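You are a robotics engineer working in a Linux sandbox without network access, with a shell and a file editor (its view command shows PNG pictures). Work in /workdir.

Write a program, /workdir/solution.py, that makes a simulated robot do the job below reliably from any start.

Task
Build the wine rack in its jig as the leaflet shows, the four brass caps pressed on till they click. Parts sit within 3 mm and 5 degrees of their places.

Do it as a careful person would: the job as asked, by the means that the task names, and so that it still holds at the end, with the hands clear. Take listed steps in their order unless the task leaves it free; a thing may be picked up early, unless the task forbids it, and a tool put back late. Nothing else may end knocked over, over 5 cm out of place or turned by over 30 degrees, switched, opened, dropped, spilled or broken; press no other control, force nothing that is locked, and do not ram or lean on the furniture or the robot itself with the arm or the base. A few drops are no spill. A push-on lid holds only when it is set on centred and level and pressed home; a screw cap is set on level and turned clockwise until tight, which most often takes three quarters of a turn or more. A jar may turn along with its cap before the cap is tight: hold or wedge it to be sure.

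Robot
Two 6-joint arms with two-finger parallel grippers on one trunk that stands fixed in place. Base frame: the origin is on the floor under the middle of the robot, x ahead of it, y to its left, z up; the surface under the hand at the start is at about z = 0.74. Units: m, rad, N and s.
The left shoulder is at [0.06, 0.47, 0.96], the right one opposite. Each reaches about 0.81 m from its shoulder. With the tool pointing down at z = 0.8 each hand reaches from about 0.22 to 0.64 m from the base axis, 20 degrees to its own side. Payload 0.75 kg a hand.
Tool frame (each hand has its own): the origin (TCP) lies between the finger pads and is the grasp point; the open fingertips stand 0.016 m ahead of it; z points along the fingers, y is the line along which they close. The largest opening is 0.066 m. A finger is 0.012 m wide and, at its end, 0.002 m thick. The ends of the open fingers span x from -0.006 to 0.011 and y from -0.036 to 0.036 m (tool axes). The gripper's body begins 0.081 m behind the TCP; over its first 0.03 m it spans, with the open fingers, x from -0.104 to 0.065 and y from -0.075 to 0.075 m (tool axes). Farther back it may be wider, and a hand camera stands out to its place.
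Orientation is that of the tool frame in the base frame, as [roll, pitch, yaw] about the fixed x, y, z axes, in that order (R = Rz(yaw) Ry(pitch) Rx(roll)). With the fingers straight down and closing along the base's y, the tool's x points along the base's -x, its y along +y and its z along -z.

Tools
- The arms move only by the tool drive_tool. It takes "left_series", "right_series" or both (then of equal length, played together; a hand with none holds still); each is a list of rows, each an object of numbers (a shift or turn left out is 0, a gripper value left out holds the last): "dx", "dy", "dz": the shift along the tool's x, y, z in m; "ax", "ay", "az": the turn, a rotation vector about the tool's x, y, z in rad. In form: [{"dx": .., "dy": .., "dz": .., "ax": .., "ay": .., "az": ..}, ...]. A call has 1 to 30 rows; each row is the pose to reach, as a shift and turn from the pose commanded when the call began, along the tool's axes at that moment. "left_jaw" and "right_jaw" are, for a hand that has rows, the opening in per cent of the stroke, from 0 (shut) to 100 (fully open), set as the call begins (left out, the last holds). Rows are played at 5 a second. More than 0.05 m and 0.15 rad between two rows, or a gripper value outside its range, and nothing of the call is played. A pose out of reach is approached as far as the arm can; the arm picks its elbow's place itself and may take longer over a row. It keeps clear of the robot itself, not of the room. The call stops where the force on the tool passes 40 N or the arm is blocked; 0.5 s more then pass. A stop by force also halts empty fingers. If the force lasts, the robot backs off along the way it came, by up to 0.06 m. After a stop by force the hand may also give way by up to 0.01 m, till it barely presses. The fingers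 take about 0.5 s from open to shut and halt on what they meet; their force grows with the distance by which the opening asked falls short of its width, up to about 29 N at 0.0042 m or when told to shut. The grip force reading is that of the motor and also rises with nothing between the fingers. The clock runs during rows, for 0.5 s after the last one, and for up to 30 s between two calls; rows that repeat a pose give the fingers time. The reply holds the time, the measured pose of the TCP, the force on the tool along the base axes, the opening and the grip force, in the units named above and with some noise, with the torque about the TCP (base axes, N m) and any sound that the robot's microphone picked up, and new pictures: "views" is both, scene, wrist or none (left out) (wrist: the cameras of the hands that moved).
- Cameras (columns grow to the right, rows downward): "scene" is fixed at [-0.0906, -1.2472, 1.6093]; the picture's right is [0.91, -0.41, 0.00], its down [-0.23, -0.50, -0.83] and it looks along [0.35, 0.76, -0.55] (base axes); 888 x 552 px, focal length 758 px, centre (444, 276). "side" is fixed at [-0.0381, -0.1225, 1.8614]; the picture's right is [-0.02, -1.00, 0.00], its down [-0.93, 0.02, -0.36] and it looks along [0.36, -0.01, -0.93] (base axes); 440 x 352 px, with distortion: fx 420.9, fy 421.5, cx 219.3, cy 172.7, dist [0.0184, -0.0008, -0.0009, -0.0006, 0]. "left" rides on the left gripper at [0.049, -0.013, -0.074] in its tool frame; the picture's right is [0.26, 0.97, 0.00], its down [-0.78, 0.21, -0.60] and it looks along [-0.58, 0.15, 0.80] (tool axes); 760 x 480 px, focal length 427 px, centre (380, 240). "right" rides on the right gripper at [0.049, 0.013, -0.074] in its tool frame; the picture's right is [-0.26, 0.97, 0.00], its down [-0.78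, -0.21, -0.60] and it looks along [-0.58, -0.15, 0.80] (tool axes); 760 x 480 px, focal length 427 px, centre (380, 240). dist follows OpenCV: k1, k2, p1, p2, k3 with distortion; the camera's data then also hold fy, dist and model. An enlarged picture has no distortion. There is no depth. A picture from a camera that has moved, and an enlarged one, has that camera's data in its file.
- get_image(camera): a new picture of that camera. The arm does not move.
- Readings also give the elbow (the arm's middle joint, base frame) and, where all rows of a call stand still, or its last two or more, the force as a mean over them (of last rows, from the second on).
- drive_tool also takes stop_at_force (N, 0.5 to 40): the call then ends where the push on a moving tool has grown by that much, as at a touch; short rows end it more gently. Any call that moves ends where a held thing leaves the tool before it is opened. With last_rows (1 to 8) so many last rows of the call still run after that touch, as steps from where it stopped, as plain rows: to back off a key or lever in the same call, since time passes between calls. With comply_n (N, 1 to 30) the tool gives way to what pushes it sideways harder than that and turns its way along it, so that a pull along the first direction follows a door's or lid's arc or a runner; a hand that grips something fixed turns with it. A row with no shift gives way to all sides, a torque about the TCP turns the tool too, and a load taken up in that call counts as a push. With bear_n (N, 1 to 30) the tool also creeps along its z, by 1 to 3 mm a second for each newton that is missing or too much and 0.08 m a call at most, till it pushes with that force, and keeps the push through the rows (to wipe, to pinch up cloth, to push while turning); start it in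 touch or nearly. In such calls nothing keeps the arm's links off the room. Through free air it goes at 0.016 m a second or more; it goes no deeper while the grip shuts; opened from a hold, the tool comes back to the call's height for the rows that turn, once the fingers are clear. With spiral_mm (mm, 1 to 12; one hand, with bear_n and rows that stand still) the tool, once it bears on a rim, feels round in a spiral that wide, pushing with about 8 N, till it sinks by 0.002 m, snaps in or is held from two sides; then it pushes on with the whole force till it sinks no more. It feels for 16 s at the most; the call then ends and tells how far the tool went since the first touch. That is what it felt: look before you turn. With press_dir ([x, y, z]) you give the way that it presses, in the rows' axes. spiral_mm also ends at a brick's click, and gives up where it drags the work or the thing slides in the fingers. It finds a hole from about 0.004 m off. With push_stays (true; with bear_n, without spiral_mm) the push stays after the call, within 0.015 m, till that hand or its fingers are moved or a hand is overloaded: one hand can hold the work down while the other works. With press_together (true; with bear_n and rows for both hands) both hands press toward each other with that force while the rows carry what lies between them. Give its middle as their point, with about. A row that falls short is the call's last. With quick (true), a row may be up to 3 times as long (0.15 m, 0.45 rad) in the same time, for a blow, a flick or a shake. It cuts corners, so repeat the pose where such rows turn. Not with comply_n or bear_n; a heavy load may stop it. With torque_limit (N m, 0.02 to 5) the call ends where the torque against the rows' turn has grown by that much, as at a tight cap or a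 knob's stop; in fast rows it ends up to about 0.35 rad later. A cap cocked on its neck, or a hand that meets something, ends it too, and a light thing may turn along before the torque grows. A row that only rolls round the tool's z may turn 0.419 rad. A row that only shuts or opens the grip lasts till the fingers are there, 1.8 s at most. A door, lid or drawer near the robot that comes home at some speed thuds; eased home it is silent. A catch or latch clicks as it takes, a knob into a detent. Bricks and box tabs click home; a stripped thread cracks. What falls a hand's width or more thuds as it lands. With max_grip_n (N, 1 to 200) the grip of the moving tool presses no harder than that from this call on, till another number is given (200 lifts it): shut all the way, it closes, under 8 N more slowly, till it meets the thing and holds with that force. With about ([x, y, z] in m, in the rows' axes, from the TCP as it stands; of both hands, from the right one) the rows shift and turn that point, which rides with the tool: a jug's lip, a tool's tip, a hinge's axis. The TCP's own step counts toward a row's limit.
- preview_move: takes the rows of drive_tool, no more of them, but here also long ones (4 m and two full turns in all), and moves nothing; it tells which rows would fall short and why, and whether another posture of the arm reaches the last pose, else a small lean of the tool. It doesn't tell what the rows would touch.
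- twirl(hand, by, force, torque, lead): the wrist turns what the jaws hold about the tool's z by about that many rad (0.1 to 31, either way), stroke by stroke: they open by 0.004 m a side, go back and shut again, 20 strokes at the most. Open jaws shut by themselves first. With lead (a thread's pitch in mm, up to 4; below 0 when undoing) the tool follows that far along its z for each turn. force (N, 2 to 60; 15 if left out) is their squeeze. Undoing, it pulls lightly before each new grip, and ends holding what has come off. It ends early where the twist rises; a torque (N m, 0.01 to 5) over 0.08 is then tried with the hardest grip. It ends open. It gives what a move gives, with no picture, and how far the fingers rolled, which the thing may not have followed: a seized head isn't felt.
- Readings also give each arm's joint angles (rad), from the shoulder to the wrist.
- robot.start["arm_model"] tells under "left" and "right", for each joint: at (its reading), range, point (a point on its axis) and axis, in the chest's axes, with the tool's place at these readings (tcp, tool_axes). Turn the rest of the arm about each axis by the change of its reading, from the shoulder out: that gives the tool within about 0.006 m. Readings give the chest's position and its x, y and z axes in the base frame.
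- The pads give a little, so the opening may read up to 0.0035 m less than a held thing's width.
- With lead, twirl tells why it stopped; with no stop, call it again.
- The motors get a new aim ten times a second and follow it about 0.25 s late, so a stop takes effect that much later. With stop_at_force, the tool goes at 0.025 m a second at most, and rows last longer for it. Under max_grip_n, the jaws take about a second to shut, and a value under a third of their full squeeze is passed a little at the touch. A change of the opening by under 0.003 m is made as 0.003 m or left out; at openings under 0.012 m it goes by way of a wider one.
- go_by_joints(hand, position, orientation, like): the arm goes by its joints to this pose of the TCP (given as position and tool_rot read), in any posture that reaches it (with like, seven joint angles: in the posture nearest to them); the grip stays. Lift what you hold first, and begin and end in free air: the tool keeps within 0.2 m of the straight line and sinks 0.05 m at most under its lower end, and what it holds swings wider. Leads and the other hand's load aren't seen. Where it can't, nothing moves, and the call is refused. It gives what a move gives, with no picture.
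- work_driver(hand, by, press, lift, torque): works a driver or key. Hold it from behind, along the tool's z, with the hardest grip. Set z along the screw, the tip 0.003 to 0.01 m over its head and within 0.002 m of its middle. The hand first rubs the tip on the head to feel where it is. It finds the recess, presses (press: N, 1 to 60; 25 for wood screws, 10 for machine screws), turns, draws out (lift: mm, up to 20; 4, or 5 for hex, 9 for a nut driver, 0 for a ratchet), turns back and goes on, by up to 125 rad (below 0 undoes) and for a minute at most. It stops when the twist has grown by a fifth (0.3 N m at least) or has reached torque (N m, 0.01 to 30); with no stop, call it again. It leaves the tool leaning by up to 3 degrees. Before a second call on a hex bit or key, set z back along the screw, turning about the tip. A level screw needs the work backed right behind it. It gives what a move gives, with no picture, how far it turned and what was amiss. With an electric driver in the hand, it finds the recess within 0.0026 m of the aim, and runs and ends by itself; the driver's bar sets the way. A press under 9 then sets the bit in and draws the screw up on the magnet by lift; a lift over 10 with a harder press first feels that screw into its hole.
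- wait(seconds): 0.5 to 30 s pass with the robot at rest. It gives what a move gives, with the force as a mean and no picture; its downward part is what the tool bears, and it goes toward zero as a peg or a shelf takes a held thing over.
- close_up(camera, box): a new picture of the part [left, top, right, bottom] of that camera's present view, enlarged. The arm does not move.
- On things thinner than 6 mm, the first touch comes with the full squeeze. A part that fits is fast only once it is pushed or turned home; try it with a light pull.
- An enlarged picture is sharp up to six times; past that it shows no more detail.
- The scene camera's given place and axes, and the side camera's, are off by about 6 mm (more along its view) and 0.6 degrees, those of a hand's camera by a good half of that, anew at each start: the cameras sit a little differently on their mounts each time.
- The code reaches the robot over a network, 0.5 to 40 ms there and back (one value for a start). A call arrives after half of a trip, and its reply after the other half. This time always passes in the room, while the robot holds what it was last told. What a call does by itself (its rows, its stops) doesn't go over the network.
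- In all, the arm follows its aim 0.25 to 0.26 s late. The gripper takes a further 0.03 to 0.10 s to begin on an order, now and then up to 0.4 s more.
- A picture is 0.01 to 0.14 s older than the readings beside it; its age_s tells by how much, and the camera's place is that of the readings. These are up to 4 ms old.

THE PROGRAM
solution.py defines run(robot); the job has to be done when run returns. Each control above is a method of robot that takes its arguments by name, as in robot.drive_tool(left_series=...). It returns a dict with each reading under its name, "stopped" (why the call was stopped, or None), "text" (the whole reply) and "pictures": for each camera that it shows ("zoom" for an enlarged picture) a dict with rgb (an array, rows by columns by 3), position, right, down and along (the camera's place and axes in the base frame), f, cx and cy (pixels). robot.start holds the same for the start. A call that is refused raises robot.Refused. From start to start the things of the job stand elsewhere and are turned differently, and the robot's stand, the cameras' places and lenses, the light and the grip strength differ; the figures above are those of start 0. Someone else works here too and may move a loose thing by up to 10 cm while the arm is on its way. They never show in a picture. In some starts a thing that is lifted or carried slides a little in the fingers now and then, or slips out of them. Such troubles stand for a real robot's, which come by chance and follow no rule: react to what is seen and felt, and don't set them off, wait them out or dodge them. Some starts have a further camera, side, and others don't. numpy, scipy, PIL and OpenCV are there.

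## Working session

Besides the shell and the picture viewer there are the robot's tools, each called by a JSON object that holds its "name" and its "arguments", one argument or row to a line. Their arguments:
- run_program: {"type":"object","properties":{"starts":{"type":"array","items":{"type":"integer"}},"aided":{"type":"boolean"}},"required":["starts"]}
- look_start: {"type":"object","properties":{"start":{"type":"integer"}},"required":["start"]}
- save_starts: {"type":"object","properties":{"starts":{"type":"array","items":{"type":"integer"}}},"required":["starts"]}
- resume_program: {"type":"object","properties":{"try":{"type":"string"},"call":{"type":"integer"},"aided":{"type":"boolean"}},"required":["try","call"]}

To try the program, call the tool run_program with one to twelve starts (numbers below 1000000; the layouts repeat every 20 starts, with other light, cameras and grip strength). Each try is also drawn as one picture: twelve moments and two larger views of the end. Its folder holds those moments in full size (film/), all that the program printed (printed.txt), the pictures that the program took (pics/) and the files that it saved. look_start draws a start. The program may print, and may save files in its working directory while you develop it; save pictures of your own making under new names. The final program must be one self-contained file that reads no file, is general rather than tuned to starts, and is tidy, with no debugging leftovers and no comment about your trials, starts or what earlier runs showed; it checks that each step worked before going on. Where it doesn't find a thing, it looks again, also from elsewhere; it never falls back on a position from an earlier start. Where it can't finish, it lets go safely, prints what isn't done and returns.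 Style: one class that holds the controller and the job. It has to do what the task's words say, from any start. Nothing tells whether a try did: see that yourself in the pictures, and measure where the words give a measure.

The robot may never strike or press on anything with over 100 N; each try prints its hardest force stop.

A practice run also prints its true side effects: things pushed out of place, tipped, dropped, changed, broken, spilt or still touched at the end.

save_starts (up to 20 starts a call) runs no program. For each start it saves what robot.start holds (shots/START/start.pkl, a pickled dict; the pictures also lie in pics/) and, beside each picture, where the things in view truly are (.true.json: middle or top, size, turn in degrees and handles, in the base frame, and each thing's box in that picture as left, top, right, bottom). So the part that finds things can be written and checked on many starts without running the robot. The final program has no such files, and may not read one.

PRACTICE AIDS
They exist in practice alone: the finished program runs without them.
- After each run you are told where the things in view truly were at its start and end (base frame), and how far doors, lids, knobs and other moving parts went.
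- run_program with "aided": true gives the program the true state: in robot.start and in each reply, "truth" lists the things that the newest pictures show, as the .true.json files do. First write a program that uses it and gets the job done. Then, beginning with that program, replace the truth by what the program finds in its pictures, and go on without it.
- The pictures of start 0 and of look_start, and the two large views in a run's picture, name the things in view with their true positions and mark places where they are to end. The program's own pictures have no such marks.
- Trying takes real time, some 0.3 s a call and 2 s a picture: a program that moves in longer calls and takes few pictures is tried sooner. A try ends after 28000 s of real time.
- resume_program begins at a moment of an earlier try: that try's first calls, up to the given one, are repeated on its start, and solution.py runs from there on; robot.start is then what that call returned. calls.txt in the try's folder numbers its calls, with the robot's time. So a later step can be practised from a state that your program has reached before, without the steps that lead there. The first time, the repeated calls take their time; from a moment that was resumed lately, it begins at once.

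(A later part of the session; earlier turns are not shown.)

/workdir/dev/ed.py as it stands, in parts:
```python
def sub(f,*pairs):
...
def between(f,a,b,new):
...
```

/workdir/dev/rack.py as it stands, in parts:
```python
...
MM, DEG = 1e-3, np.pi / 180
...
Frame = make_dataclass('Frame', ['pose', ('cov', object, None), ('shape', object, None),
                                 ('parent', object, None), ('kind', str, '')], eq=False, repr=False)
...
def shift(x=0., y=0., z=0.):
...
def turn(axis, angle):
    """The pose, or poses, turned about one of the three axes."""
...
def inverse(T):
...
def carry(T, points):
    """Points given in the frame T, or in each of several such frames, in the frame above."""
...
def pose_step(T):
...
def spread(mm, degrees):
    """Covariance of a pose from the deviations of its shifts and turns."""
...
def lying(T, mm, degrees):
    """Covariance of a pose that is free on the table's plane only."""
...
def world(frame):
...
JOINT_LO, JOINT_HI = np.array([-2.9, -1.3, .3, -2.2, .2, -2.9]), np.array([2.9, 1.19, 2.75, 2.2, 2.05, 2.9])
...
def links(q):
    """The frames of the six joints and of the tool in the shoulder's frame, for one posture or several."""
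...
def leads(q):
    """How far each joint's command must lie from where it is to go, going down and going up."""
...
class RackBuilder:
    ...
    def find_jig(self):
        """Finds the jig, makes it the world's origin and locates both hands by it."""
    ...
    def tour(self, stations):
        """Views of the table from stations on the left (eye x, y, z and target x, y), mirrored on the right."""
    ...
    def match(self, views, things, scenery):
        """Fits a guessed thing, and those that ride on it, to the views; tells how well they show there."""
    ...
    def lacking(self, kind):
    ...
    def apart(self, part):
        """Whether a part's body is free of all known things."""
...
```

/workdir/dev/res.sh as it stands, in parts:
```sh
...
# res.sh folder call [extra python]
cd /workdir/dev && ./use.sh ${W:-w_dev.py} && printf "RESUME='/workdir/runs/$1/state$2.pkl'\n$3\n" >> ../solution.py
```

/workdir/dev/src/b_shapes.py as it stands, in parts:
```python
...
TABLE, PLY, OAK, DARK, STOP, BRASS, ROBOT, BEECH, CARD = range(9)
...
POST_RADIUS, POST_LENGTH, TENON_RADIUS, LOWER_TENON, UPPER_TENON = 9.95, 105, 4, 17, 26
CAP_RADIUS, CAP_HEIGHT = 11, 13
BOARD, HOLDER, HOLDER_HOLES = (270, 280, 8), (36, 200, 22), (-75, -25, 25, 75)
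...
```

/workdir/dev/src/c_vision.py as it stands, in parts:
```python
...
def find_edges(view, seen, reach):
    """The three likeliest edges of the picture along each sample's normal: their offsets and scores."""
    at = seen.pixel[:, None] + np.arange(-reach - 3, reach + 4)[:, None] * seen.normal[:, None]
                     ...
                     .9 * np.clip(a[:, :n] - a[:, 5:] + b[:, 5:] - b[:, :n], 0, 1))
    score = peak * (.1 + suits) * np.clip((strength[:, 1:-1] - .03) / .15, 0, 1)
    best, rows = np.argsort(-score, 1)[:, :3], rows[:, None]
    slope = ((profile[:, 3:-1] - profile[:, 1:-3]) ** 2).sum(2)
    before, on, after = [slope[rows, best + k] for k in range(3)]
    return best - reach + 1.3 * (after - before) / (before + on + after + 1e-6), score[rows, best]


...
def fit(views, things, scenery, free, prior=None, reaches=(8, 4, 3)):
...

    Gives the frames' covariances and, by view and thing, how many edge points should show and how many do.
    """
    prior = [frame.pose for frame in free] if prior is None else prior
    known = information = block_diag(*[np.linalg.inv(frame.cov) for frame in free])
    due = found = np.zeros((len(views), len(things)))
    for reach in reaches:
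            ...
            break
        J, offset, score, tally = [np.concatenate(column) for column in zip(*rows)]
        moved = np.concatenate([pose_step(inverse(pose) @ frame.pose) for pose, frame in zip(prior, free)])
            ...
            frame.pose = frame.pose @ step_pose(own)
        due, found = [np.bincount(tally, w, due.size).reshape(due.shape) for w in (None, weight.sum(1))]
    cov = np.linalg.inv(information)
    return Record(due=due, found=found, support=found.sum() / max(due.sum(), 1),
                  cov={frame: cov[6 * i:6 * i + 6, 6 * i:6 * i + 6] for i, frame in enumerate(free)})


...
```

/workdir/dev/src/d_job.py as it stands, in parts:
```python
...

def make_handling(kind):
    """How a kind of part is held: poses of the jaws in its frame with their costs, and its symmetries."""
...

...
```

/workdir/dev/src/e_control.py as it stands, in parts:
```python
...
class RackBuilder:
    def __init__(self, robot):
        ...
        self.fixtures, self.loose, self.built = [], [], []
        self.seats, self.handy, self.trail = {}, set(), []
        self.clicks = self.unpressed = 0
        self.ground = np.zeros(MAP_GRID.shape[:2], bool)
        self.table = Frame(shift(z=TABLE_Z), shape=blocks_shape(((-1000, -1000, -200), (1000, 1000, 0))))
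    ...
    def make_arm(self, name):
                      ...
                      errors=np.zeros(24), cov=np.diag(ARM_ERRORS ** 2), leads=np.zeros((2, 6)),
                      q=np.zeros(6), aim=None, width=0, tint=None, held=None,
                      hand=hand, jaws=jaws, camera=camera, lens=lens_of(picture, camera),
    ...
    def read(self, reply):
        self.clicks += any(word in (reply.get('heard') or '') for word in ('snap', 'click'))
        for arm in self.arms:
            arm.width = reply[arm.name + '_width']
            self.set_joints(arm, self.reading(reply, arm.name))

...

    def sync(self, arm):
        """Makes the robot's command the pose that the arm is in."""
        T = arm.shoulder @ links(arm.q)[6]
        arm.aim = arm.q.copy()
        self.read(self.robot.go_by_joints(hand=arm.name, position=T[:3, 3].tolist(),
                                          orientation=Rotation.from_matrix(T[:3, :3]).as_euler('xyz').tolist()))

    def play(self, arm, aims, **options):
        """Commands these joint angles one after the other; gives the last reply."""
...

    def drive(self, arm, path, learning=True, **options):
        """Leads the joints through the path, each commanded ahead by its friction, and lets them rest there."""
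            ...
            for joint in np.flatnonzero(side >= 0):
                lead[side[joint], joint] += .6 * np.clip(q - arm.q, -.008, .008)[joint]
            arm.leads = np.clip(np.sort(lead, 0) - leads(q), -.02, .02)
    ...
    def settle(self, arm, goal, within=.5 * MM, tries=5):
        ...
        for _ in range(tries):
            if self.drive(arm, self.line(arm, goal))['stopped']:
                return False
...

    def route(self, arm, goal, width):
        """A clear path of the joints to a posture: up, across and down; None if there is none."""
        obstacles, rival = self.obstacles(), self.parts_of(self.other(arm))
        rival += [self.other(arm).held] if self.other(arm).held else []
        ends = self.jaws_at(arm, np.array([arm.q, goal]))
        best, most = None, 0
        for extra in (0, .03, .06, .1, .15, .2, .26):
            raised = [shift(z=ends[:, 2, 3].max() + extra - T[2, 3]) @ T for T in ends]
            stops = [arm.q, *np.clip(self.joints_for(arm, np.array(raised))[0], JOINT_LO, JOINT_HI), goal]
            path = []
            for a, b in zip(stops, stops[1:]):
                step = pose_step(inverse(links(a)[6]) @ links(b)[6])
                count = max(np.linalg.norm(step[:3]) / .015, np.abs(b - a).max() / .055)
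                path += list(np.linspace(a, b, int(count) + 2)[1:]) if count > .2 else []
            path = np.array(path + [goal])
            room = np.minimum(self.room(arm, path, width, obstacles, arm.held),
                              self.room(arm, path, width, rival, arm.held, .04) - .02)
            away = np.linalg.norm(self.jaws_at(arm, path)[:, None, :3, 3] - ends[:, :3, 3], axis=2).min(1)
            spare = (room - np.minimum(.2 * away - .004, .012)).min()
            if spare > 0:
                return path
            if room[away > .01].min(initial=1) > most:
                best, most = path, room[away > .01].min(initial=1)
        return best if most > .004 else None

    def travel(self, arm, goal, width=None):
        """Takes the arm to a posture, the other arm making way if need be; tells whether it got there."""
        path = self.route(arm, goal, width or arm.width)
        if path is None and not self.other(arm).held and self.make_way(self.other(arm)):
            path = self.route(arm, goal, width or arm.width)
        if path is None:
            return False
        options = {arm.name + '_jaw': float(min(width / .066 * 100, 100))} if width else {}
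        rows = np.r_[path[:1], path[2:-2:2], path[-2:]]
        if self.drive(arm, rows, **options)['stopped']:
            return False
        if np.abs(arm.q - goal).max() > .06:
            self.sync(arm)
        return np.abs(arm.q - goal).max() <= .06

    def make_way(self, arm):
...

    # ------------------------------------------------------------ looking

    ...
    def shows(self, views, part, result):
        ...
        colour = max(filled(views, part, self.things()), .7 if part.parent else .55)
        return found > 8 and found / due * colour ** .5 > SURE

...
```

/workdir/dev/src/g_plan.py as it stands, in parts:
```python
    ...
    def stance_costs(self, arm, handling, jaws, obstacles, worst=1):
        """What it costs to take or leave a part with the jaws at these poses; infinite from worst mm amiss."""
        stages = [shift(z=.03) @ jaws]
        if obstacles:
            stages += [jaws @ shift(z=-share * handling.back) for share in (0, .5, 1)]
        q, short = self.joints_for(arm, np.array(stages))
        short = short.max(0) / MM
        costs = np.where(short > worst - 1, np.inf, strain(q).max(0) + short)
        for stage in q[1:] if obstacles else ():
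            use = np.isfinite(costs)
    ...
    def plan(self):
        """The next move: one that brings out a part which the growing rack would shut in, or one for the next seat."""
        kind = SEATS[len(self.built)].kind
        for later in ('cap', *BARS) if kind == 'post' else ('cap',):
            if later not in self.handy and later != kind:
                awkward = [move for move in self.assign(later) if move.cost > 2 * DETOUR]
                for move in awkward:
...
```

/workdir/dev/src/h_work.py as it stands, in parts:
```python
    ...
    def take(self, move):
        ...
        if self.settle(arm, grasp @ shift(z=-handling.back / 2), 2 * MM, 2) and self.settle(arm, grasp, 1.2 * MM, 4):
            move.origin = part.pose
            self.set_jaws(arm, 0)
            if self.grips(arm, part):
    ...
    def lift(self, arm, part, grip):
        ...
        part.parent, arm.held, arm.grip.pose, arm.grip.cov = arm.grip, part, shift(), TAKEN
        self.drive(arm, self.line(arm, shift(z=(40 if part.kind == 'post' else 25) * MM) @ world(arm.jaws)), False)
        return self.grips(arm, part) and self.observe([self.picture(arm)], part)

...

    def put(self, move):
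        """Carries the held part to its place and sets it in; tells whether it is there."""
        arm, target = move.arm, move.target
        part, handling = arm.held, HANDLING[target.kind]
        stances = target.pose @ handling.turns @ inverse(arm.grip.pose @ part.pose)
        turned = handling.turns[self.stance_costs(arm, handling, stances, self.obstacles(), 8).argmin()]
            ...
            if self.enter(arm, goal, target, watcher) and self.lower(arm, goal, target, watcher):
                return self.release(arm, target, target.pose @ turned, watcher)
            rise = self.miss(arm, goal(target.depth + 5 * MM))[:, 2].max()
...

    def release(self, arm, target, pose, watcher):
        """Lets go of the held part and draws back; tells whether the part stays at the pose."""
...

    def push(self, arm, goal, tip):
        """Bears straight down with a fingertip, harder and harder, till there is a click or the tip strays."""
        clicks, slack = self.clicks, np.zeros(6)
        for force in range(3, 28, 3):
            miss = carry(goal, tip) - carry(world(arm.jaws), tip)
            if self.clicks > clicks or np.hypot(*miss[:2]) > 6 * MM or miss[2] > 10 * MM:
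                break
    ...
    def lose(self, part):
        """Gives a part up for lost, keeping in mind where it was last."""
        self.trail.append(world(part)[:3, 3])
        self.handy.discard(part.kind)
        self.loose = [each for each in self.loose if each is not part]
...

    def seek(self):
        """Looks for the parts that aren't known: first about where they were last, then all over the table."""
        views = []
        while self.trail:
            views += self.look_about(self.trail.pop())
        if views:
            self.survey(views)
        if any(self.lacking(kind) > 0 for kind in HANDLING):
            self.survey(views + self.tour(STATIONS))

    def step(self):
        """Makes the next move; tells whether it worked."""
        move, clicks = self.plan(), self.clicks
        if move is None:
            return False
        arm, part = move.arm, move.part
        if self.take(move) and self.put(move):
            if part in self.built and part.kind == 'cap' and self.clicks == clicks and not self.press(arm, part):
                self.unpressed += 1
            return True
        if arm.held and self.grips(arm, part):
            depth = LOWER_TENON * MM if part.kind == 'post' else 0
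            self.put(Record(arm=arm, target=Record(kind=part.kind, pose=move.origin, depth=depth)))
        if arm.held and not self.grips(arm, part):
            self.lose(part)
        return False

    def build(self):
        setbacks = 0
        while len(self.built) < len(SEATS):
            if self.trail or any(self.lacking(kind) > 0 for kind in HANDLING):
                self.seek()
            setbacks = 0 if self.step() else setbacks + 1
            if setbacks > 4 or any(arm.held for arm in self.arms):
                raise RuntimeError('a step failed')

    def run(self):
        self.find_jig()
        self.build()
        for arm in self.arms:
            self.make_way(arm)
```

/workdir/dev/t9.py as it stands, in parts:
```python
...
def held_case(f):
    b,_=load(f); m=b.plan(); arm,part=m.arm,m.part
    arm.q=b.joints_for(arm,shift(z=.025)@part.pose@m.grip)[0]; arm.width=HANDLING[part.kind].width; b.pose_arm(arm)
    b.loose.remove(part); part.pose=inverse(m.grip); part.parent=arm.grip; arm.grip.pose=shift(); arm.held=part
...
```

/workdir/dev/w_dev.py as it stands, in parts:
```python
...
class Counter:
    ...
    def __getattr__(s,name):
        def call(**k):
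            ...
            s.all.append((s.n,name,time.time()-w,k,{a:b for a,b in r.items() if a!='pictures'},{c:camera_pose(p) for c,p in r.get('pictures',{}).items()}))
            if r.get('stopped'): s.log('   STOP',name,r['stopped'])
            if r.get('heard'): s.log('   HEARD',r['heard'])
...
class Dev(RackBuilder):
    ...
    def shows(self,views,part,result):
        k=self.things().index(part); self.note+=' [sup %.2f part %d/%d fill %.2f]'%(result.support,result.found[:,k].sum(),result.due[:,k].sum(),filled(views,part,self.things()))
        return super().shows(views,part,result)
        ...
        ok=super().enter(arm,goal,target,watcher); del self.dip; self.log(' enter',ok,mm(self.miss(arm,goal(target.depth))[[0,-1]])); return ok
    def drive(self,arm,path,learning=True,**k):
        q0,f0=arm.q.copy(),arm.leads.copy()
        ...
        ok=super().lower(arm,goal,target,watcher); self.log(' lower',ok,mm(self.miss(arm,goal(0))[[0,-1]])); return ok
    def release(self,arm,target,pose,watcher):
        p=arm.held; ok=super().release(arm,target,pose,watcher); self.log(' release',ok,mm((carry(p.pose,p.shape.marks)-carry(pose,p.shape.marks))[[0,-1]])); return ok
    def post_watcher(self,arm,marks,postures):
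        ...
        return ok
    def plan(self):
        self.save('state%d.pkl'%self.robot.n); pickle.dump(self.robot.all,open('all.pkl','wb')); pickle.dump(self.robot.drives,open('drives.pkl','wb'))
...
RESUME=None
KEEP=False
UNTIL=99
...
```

```bash
cd /workdir/dev; python - <<'E'
from ed import *
between('e_control.py',"    def sync(self","    def play",
'''    def sync(self, arm):
        """Makes the robot's command one that holds the arm where it is."""
        arm.aim, arm.leads = arm.q + leads(arm.q).mean(0), np.zeros((2, 6))
        T = arm.shoulder @ links(arm.aim)[6]
        self.read(self.robot.go_by_joints(hand=arm.name, position=T[:3, 3].tolist(), like=arm.angles,
                                          orientation=Rotation.from_matrix(T[:3, :3]).as_euler('xyz').tolist()))

''')
sub('e_control.py',("            arm.width = reply[arm.name + '_width']\n","            arm.width, arm.angles = reply[arm.name + '_width'], list(reply[arm.name + '_joint angles'])\n"),
("q=np.zeros(6), aim=None, width=0,","q=np.zeros(6), angles=None, aim=None, width=0,"),
("def drive(self, arm, path, learning=True, **options):","def drive(self, arm, path, learning=False, **options):"),
("if self.drive(arm, self.line(arm, goal))['stopped']:","if self.drive(arm, self.line(arm, goal), learning=True)['stopped']:"),
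("+= .6 * np.clip(q - arm.q, -.008, .008)[joint]","+= .5 * np.clip(q - arm.q, -.01, .01)[joint]"),
("return found > 8 and found / due * colour ** .5 > SURE","return found > 8 and (found / due * colour ** .5 > SURE or result.crisp[:, k].sum() > .68 * due)"))
between('e_control.py',"    def route(self","    # ------------------------------------------------------------ looking",
'''    def route(self, arm, goal, width):
        """A clear path of the joints to a posture, or None: up, across and down, with side steps if need be."""
        obstacles, rival = self.obstacles(), self.parts_of(self.other(arm))
        ends = self.jaws_at(arm, np.array([arm.q, goal]))
        ways = [(np.zeros((2, 3)), extra) for extra in (0, .03, .06, .1, .15, .2, .26)]
        ways += [(-ends[:, :3, 2] * self.rng.uniform(0, .1, (2, 1)) + self.rng.normal(size=(2, 3)) * [k, k, k / 3],
                  self.rng.uniform(0, .2)) for k in np.linspace(0, .06, 60)]
        best, most = None, 0
        for attempt, (sidesteps, extra) in enumerate(ways):
            aside = [shift(*step) @ T for step, T in zip(sidesteps, ends)]
            raised = [shift(z=max(T[2, 3] for T in aside) + extra - T[2, 3]) @ T for T in aside]
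            stops = self.joints_for(arm, np.array([aside[0], *raised, aside[1]]))[0]
            stops = [arm.q, *np.clip(stops, JOINT_LO, JOINT_HI), goal]
            path = []
            for a, b in zip(stops, stops[1:]):
                step = pose_step(inverse(links(a)[6]) @ links(b)[6])
                count = max(np.linalg.norm(step[:3]) / .015, np.abs(b - a).max() / .055)
                path += list(np.linspace(a, b, int(count) + 2)[1:]) if count > .2 else []
            path = np.array(path + [goal])
            room = np.minimum(self.room(arm, path, width, obstacles, arm.held),
                              self.room(arm, path, width, rival, arm.held, .04) - .02)
            away = np.linalg.norm(self.jaws_at(arm, path)[:, None, :3, 3] - ends[:, :3, 3], axis=2).min(1)
            if (room > np.minimum(.2 * away - .004, .012)).all():
                return path
            if room[away > .01].min(initial=1) > most:
                best, most = path, room[away > .01].min(initial=1)
            if attempt > 20 and most > .004:
                break
        return best if most > .003 else None

    def follow(self, arm, path, **options):
        """Drives along a route, going on after a stop if the hand is as it was; tells whether it came to the end."""
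        for _ in range(3):
            if not self.drive(arm, np.r_[path[:1], path[2:-2:2], path[-2:]], **options)['stopped']:
                self.sync(arm)
                return np.abs(arm.q - path[-1]).max() < .06
            if arm.held and not self.grips(arm, arm.held):
                break
            path = path[np.abs(path - arm.q).sum(1).argmin():]
        return False

    def travel(self, arm, goal, width=None):
        """Takes the arm to a posture, the other arm making way if need be; tells whether it got there."""
        path = self.route(arm, goal, width or arm.width)
        if path is None and not self.other(arm).held and self.make_way(self.other(arm)):
            path = self.route(arm, goal, width or arm.width)
        options = {arm.name + '_jaw': float(min(width / .066 * 100, 100))} if width else {}
        return path is not None and self.follow(arm, path, **options)

    def make_way(self, arm):
        """Folds the arm away on its own side; tells whether it moved there."""
        rest = np.array([.15 if arm.name == 'right' else -.15, -.45, 2.1, 0, 1.3, np.clip(arm.q[5], -1.5, 1.5)])
        path = self.route(arm, rest, arm.width) if np.abs(arm.q - rest).max() > .1 else None
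        return path is not None and self.follow(arm, path)

''')
# colour-free edge measure
sub('c_vision.py',('''their offsets and scores."""''','''offsets, scores and contrasts."""'''),
("    score = peak * (.1 + suits) * np.clip((strength[:, 1:-1] - .03) / .15, 0, 1)\n","    contrast = peak * np.clip((strength[:, 1:-1] - .03) / .15, 0, 1)\n    score = contrast * (.1 + suits)\n"),
("(before + on + after + 1e-6), score[rows, best]\n","(before + on + after + 1e-6), score[rows, best], contrast[rows, best]\n"),
("how many edge points should show and how many do.\n","how many edge points should show, how many do,\n    and how many lie on a crisp edge of whatever colours.\n"),
("    due = found = np.zeros((len(views), len(things)))","    due = found = crisp = np.zeros((len(views), len(things)))"),
("J, offset, score, tally =","J, offset, score, contrast, tally ="),
("        due, found = [np.bincount(tally, w, due.size).reshape(due.shape) for w in (None, weight.sum(1))]\n",
"        hits = (contrast * (np.abs(offset - (J @ step)[:, None]) < 1.3)).max(1)\n        due, found, crisp = [np.bincount(tally, w, due.size).reshape(due.shape) for w in (None, weight.sum(1), hits)]\n"),
("Record(due=due, found=found, support","Record(due=due, found=found, crisp=crisp, support"))

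sub('g_plan.py',('''        stages = [shift(z=.03) @ jaws]
        if obstacles:
            stages += [jaws @ shift(z=-share * handling.back) for share in (0, .5, 1)]
''','''        stages = [lifted(handling.kind, jaws)]
        if obstacles:
            stages += [jaws @ shift(z=-share * handling.back) for share in (0, .5, 1)]
'''),("for stage in q[1:] if obstacles else ():","for stage in q if obstacles else ():"),
('''        kind = SEATS[len(self.built)].kind
        for later''','''        kind = SEATS[len(self.built)].kind
        for part in filter(self.astray, self.loose):
            return self.rescue(part)
        for later'''),
("    def plan(self):",'''    def astray(self, part):
        """Whether a loose part lies elsewhere than on the table or, if it is a post, in the holder."""
        if part.kind == 'post':
            return np.linalg.norm(self.sockets()[:, :3, 3] - part.pose[:3, 3], axis=1).min() > 5 * MM
        return part.pose[2, 3] + part.shape.lo[2] > TABLE_Z + 4 * MM

    def sockets(self):
        return np.array([self.holder.pose @ shift(y=y * MM) for y in HOLDER_HOLES])

    def rescue(self, part):
        """The move that takes a stray part to its seat or out of the way, or None."""
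        target = next(each for each in SEATS[len(self.built):] if each.kind == part.kind)
        handling, obstacles = HANDLING[part.kind], self.scene_at(len(self.built), part)
        moves = [Record(cost=np.inf) if part.kind == 'post' else self.detour(part, target)]
        if target is SEATS[len(self.built)]:
            moves.append(self.best_move(part, handling, self.site_costs(handling, part.pose, obstacles),
                                        self.site_costs(handling, target.pose, obstacles), target))
        move = min(moves, key=lambda each: each.cost)
        return move if move.cost < np.inf else None

    def plan(self):'''))
sub('d_job.py',("def make_handling(kind):",'''def lifted(kind, jaws):
    """Where the jaws go on taking a part: back the way they came with a cap, straight up with the others."""
    return jaws @ shift(z=-40 * MM) if kind == 'cap' else shift(z=35 * MM) @ jaws


def make_handling(kind):'''))
s=open('src/h_work.py').read().replace(", False)\n",")\n"); open('src/h_work.py','w').write(s)
sub('h_work.py',("            move.origin = part.pose\n",""),
("self.line(arm, shift(z=(40 if part.kind == 'post' else 25) * MM) @ world(arm.jaws))","self.line(arm, lifted(part.kind, world(arm.jaws)))"),
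("return self.release(arm, target, target.pose @ turned, watcher)","return self.release(arm, target, watcher)"),
("        part, handling = arm.held, HANDLING[target.kind]\n        stances =","        part, handling, self.clicked = arm.held, HANDLING[target.kind], False\n        stances ="),
("        clicks, slack = self.clicks, np.zeros(6)\n","        slack = np.zeros(6)\n"),
("if self.clicks > clicks or np.hypot","if self.clicked or np.hypot"),
("        self.trail.append(world(part)[:3, 3])\n","        self.lost.append(body(part.kind, world(part), spread(4, 2)))\n"))
between('h_work.py',"    def release(self","    def push(",
'''    def release(self, arm, target, watcher):
        """Lets go of the held part, draws back and presses a cap home; tells whether the part is in its place."""
        part, handling = arm.held, HANDLING[target.kind]
        part.pose, part.cov, part.parent, arm.held = world(part), spread(1.5, 1), None, None
        self.loose.append(part)
        self.set_jaws(arm, handling.opening)
        self.withdraw(arm, handling)
        seen = self.inspect(arm, part, watcher, True)
        if target is not SEATS[len(self.built)]:
            return self.rest(part) if seen else self.lose(part)
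        if part.kind == 'cap':
            if not (self.clicked or self.press(arm, part)):
                return self.lose(part)
            part.pose = self.place_for(target) @ shift(z=-PROUD * MM)
            return self.adopt(part, part.pose)
        return self.seated(part) if seen else self.lose(part)

    def rest(self, part):
        """Makes a loose part that lies on the table lie on it exactly; tells whether it does."""
        if part.kind == 'post' or self.astray(part):
            return not self.astray(part)
        yaw = np.arctan2(part.pose[1, 0], part.pose[0, 0])
        part.pose = shift(*part.pose[:2, 3], TABLE_Z - part.shape.lo[2]) @ turn(2, yaw)
        part.cov = lying(part.pose, 1.5, .5)
        return True

    def seated(self, part):
        """Whether a loose wooden part lies in the next seat, which makes it one of the rack."""
        target = SEATS[len(self.built)]
        poses = target.pose @ HANDLING[target.kind].turns
        pose = poses[np.abs(poses - part.pose).sum((1, 2)).argmin()]
        off = np.abs(carry(part.pose, part.shape.marks) - carry(pose, part.shape.marks)).max()
        return part.kind == target.kind != 'cap' and off < 3 * MM and self.adopt(part, pose)

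    def adopt(self, part, pose):
        self.loose.remove(part)
        self.built.append(part)
        self.seats[part], part.cov = Frame(pose), SEATED
        return True

    def press(self, arm, cap):
        """Presses a cap home with the shut fingertips; tells whether it clicked."""
        start = world(arm.jaws)
        tip = FINGERTIP[carry(start, FINGERTIP)[:, 2].argmin()]
        self.set_jaws(arm, 0)
        for _ in range(3):
            goal = shift(*carry(cap.pose, [0, 0, CAP_HEIGHT * MM]) - carry(start, tip)) @ start
            over = shift(z=6 * MM) @ goal
            if self.settle(arm, over, 1.2 * MM, 4):
                self.drive(arm, self.line(arm, shift(z=-1 * MM) @ goal, 3 * MM))
                self.push(arm, goal, tip)
            self.drive(arm, np.r_[self.line(arm, over), self.line(arm, start, start=over)])
            if self.clicked or not self.observe([self.picture(arm)], cap):
                break
        return self.clicked

''')
between('h_work.py',"    def seek(self",None,
'''    def seek(self):
        """Looks for the parts that aren't known: first about where they were last, then all over the table."""
        views = []
        while self.lost:
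            part = self.lost.pop()
            views += self.look_about(part.pose[:3, 3])
            if self.lacking(part.kind) > 0 and self.match(views, [part], self.things()) > SURE and self.apart(part):
                self.loose.append(part)
                self.rest(part)
        if views:
            self.survey(views)
        if any(self.lacking(kind) > 0 for kind in HANDLING):
            self.survey(views + self.tour(STATIONS))

    def set_aside(self, arm):
        """Puts the held part down where it can be taken again."""
        part, handling, obstacles = arm.held, HANDLING[arm.held.kind], self.obstacles()
        if part.kind == 'post':
            spots = np.array([T for T in self.sockets() if self.apart(body('post', shift(z=LOWER_TENON * MM) @ T))])
        else:
            spots = self.free_spots(part, obstacles)
        stances = spots[:, None] @ handling.turns @ inverse(arm.grip.pose @ part.pose)
        costs = np.linalg.norm(spots[:, :3, 3] - world(part)[:3, 3], axis=1)
        best = np.argsort(costs + self.stance_costs(arm, handling, stances, ()).min(1))[:60]
        costs = costs[best] + self.stance_costs(arm, handling, stances[best], obstacles, 4).min(1)
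        for spot in spots[best[np.argsort(costs)[:3]]]:
            if arm.held and self.grips(arm, part):
                self.put(arm, Record(kind=part.kind, pose=spot, depth=LOWER_TENON * MM * (part.kind == 'post')))

    def step(self):
        """Makes the next move; tells whether it worked."""
        move = self.plan()
        if move is None:
            return False
        arm, part = move.arm, move.part
        if self.take(move) and self.put(arm, move.target):
            return True
        if arm.held and self.grips(arm, part):
            self.set_aside(arm)
        if arm.held and not self.grips(arm, part):
            self.lose(part)
        return False

    def build(self):
        setbacks = 0
        while len(self.built) < len(SEATS):
            if self.lost or any(self.lacking(kind) > 0 for kind in HANDLING):
                self.seek()
            setbacks = 0 if any(map(self.seated, self.loose)) or self.step() else setbacks + 1
            if setbacks > 4 or any(arm.held for arm in self.arms):
                raise RuntimeError('a step failed')

    def run(self):
        self.find_jig()
        self.build()
        for arm in self.arms:
            self.make_way(arm)
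''')
sub('h_work.py',("    def put(self, move):","    def put(self, arm, target):"),("        arm, target = move.arm, move.target\n",""))
sub('e_control.py',("self.seats, self.handy, self.trail = {}, set(), []\n        self.clicks = self.unpressed = 0\n","self.seats, self.handy, self.lost, self.clicked = {}, set(), [], False\n"),
("self.clicks += any(","self.clicked |= any("))
s=open('w_dev.py').read()
s=s.replace("""    def release(self,arm,target,pose,watcher):
        p=arm.held; ok=super().release(arm,target,pose,watcher); self.log(' release',ok,mm((carry(p.pose,p.shape.marks)-carry(pose,p.shape.marks))[[0,-1]])); return ok""",
"""    def release(self,arm,target,watcher):
        p=arm.held; ok=super().release(arm,target,watcher); self.log(' release',ok,mm(p.pose[:3,3]-target.pose[:3,3])); return ok""")
s=s.replace("learning=True,**k","learning=False,**k").replace("part %d/%d fill %.2f]'%(result.support,result.found[:,k].sum(),","part %d,%d/%d fill %.2f]'%(result.support,result.found[:,k].sum(),result.crisp[:,k].sum(),")
s=s.replace("s.log('   STOP',name,r['stopped'])","s.log('   STOP',r['stopped'][:90])").replace("KEEP=False","KEEP=True")
open('w_dev.py','w').write(s)
E
grep -n "drive(arm" src/*.py | grep -i "false" ; ./use.sh w_dev.py; sed -i 's/b,_=load(f); m=b.plan()/b,_=load(f); b.lost=[]; m=b.plan()/; s/shift(z=.025)@part.pose@m.grip)/lifted(part.kind,part.pose@m.grip))/' t9.py; python t9.py | grep -v 'up\|back'
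```

```text
15 541 right [76.9,-184.7,48.6] z [ 0.06  0.19 -0.98] x [0.27 0.94 0.2 ]
  route 24 0.04
15 593 right [169.1,-142.3,39.1] z [ 0.16  0.57 -0.81] x [0.22 0.78 0.59]
  route None 3.06
15 687 right [169.8,-143.1,37.1] z [ 0.18  0.57 -0.8 ] x [0.22 0.77 0.6 ]
  route 20 0.04
5 637 right [185.6,-117.9,38.0] z [ 0.04  0.74 -0.67] x [-0.03 -0.67 -0.74]
  route None 3.12
16 844 left [-173.1,21.7,44.0] z [ 0.3   0.5  -0.81] x [-0.42 -0.69 -0.59]
  route 62 0.1
17 549 right [175.4,-164.0,42.3] z [ 0.25  0.43 -0.87] x [0.43 0.75 0.5 ]
  route None 3.08
```

```bash
cd /workdir/dev; cat > t10.py <<'E'
from t9 import *
for s,n in [('15',593),('5',637),('17',549)]:
    b,arm,goal=held_case('../runs/019_start%s/state%d.pkl'%(s,n))
    o=b.other(arm); print(mm(b.room(arm,np.array([arm.q,goal]),arm.width,b.obstacles(),arm.held)),mm(b.room(arm,np.array([arm.q,goal]),arm.width,b.parts_of(o),arm.held,.04)))
    o.q=np.array([-.15,-.45,2.1,0,1.3,0]); b.pose_arm(o)
    t=time.process_time(); p=b.route(arm,goal,arm.width); print('  route',None if p is None else len(p),round(time.process_time()-t,2))
E
python t10.py
```

```text
[17.2,20.0] [40.0,-17.9]
  route 35 0.04
[19.8,20.0] [40.0,-11.8]
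  route 28 0.04
[13.0,20.0] [40.0,-23.6]
  route 37 0.04
```

```bash
cd /workdir; ls; ls runs | tail -20; wc -l dev/src/*.py dev/w_dev.py solution.py; df -h /workdir | tail -1
```

```text
dev
pics
runs
shots
solution.py
start0
014_start2
015_start2
016_start2
017_start1
017_start3
018_start1
018_start3
018_start5
019_start0
019_start1
019_start11
019_start12
019_start13
019_start14
019_start15
019_start16
019_start17
019_start3
019_start4
019_start5
    93 dev/src/a_geometry.py
   195 dev/src/b_shapes.py
   316 dev/src/c_vision.py
    81 dev/src/d_arms.py
    71 dev/src/d_job.py
   341 dev/src/e_control.py
   115 dev/src/f_survey.py
   149 dev/src/g_plan.py
   306 dev/src/h_work.py
     3 dev/src/z_end.py
   111 dev/w_dev.py
  1781 solution.py
  3562 total
/dev/vda        252G  4.2G   77G   6% /
```

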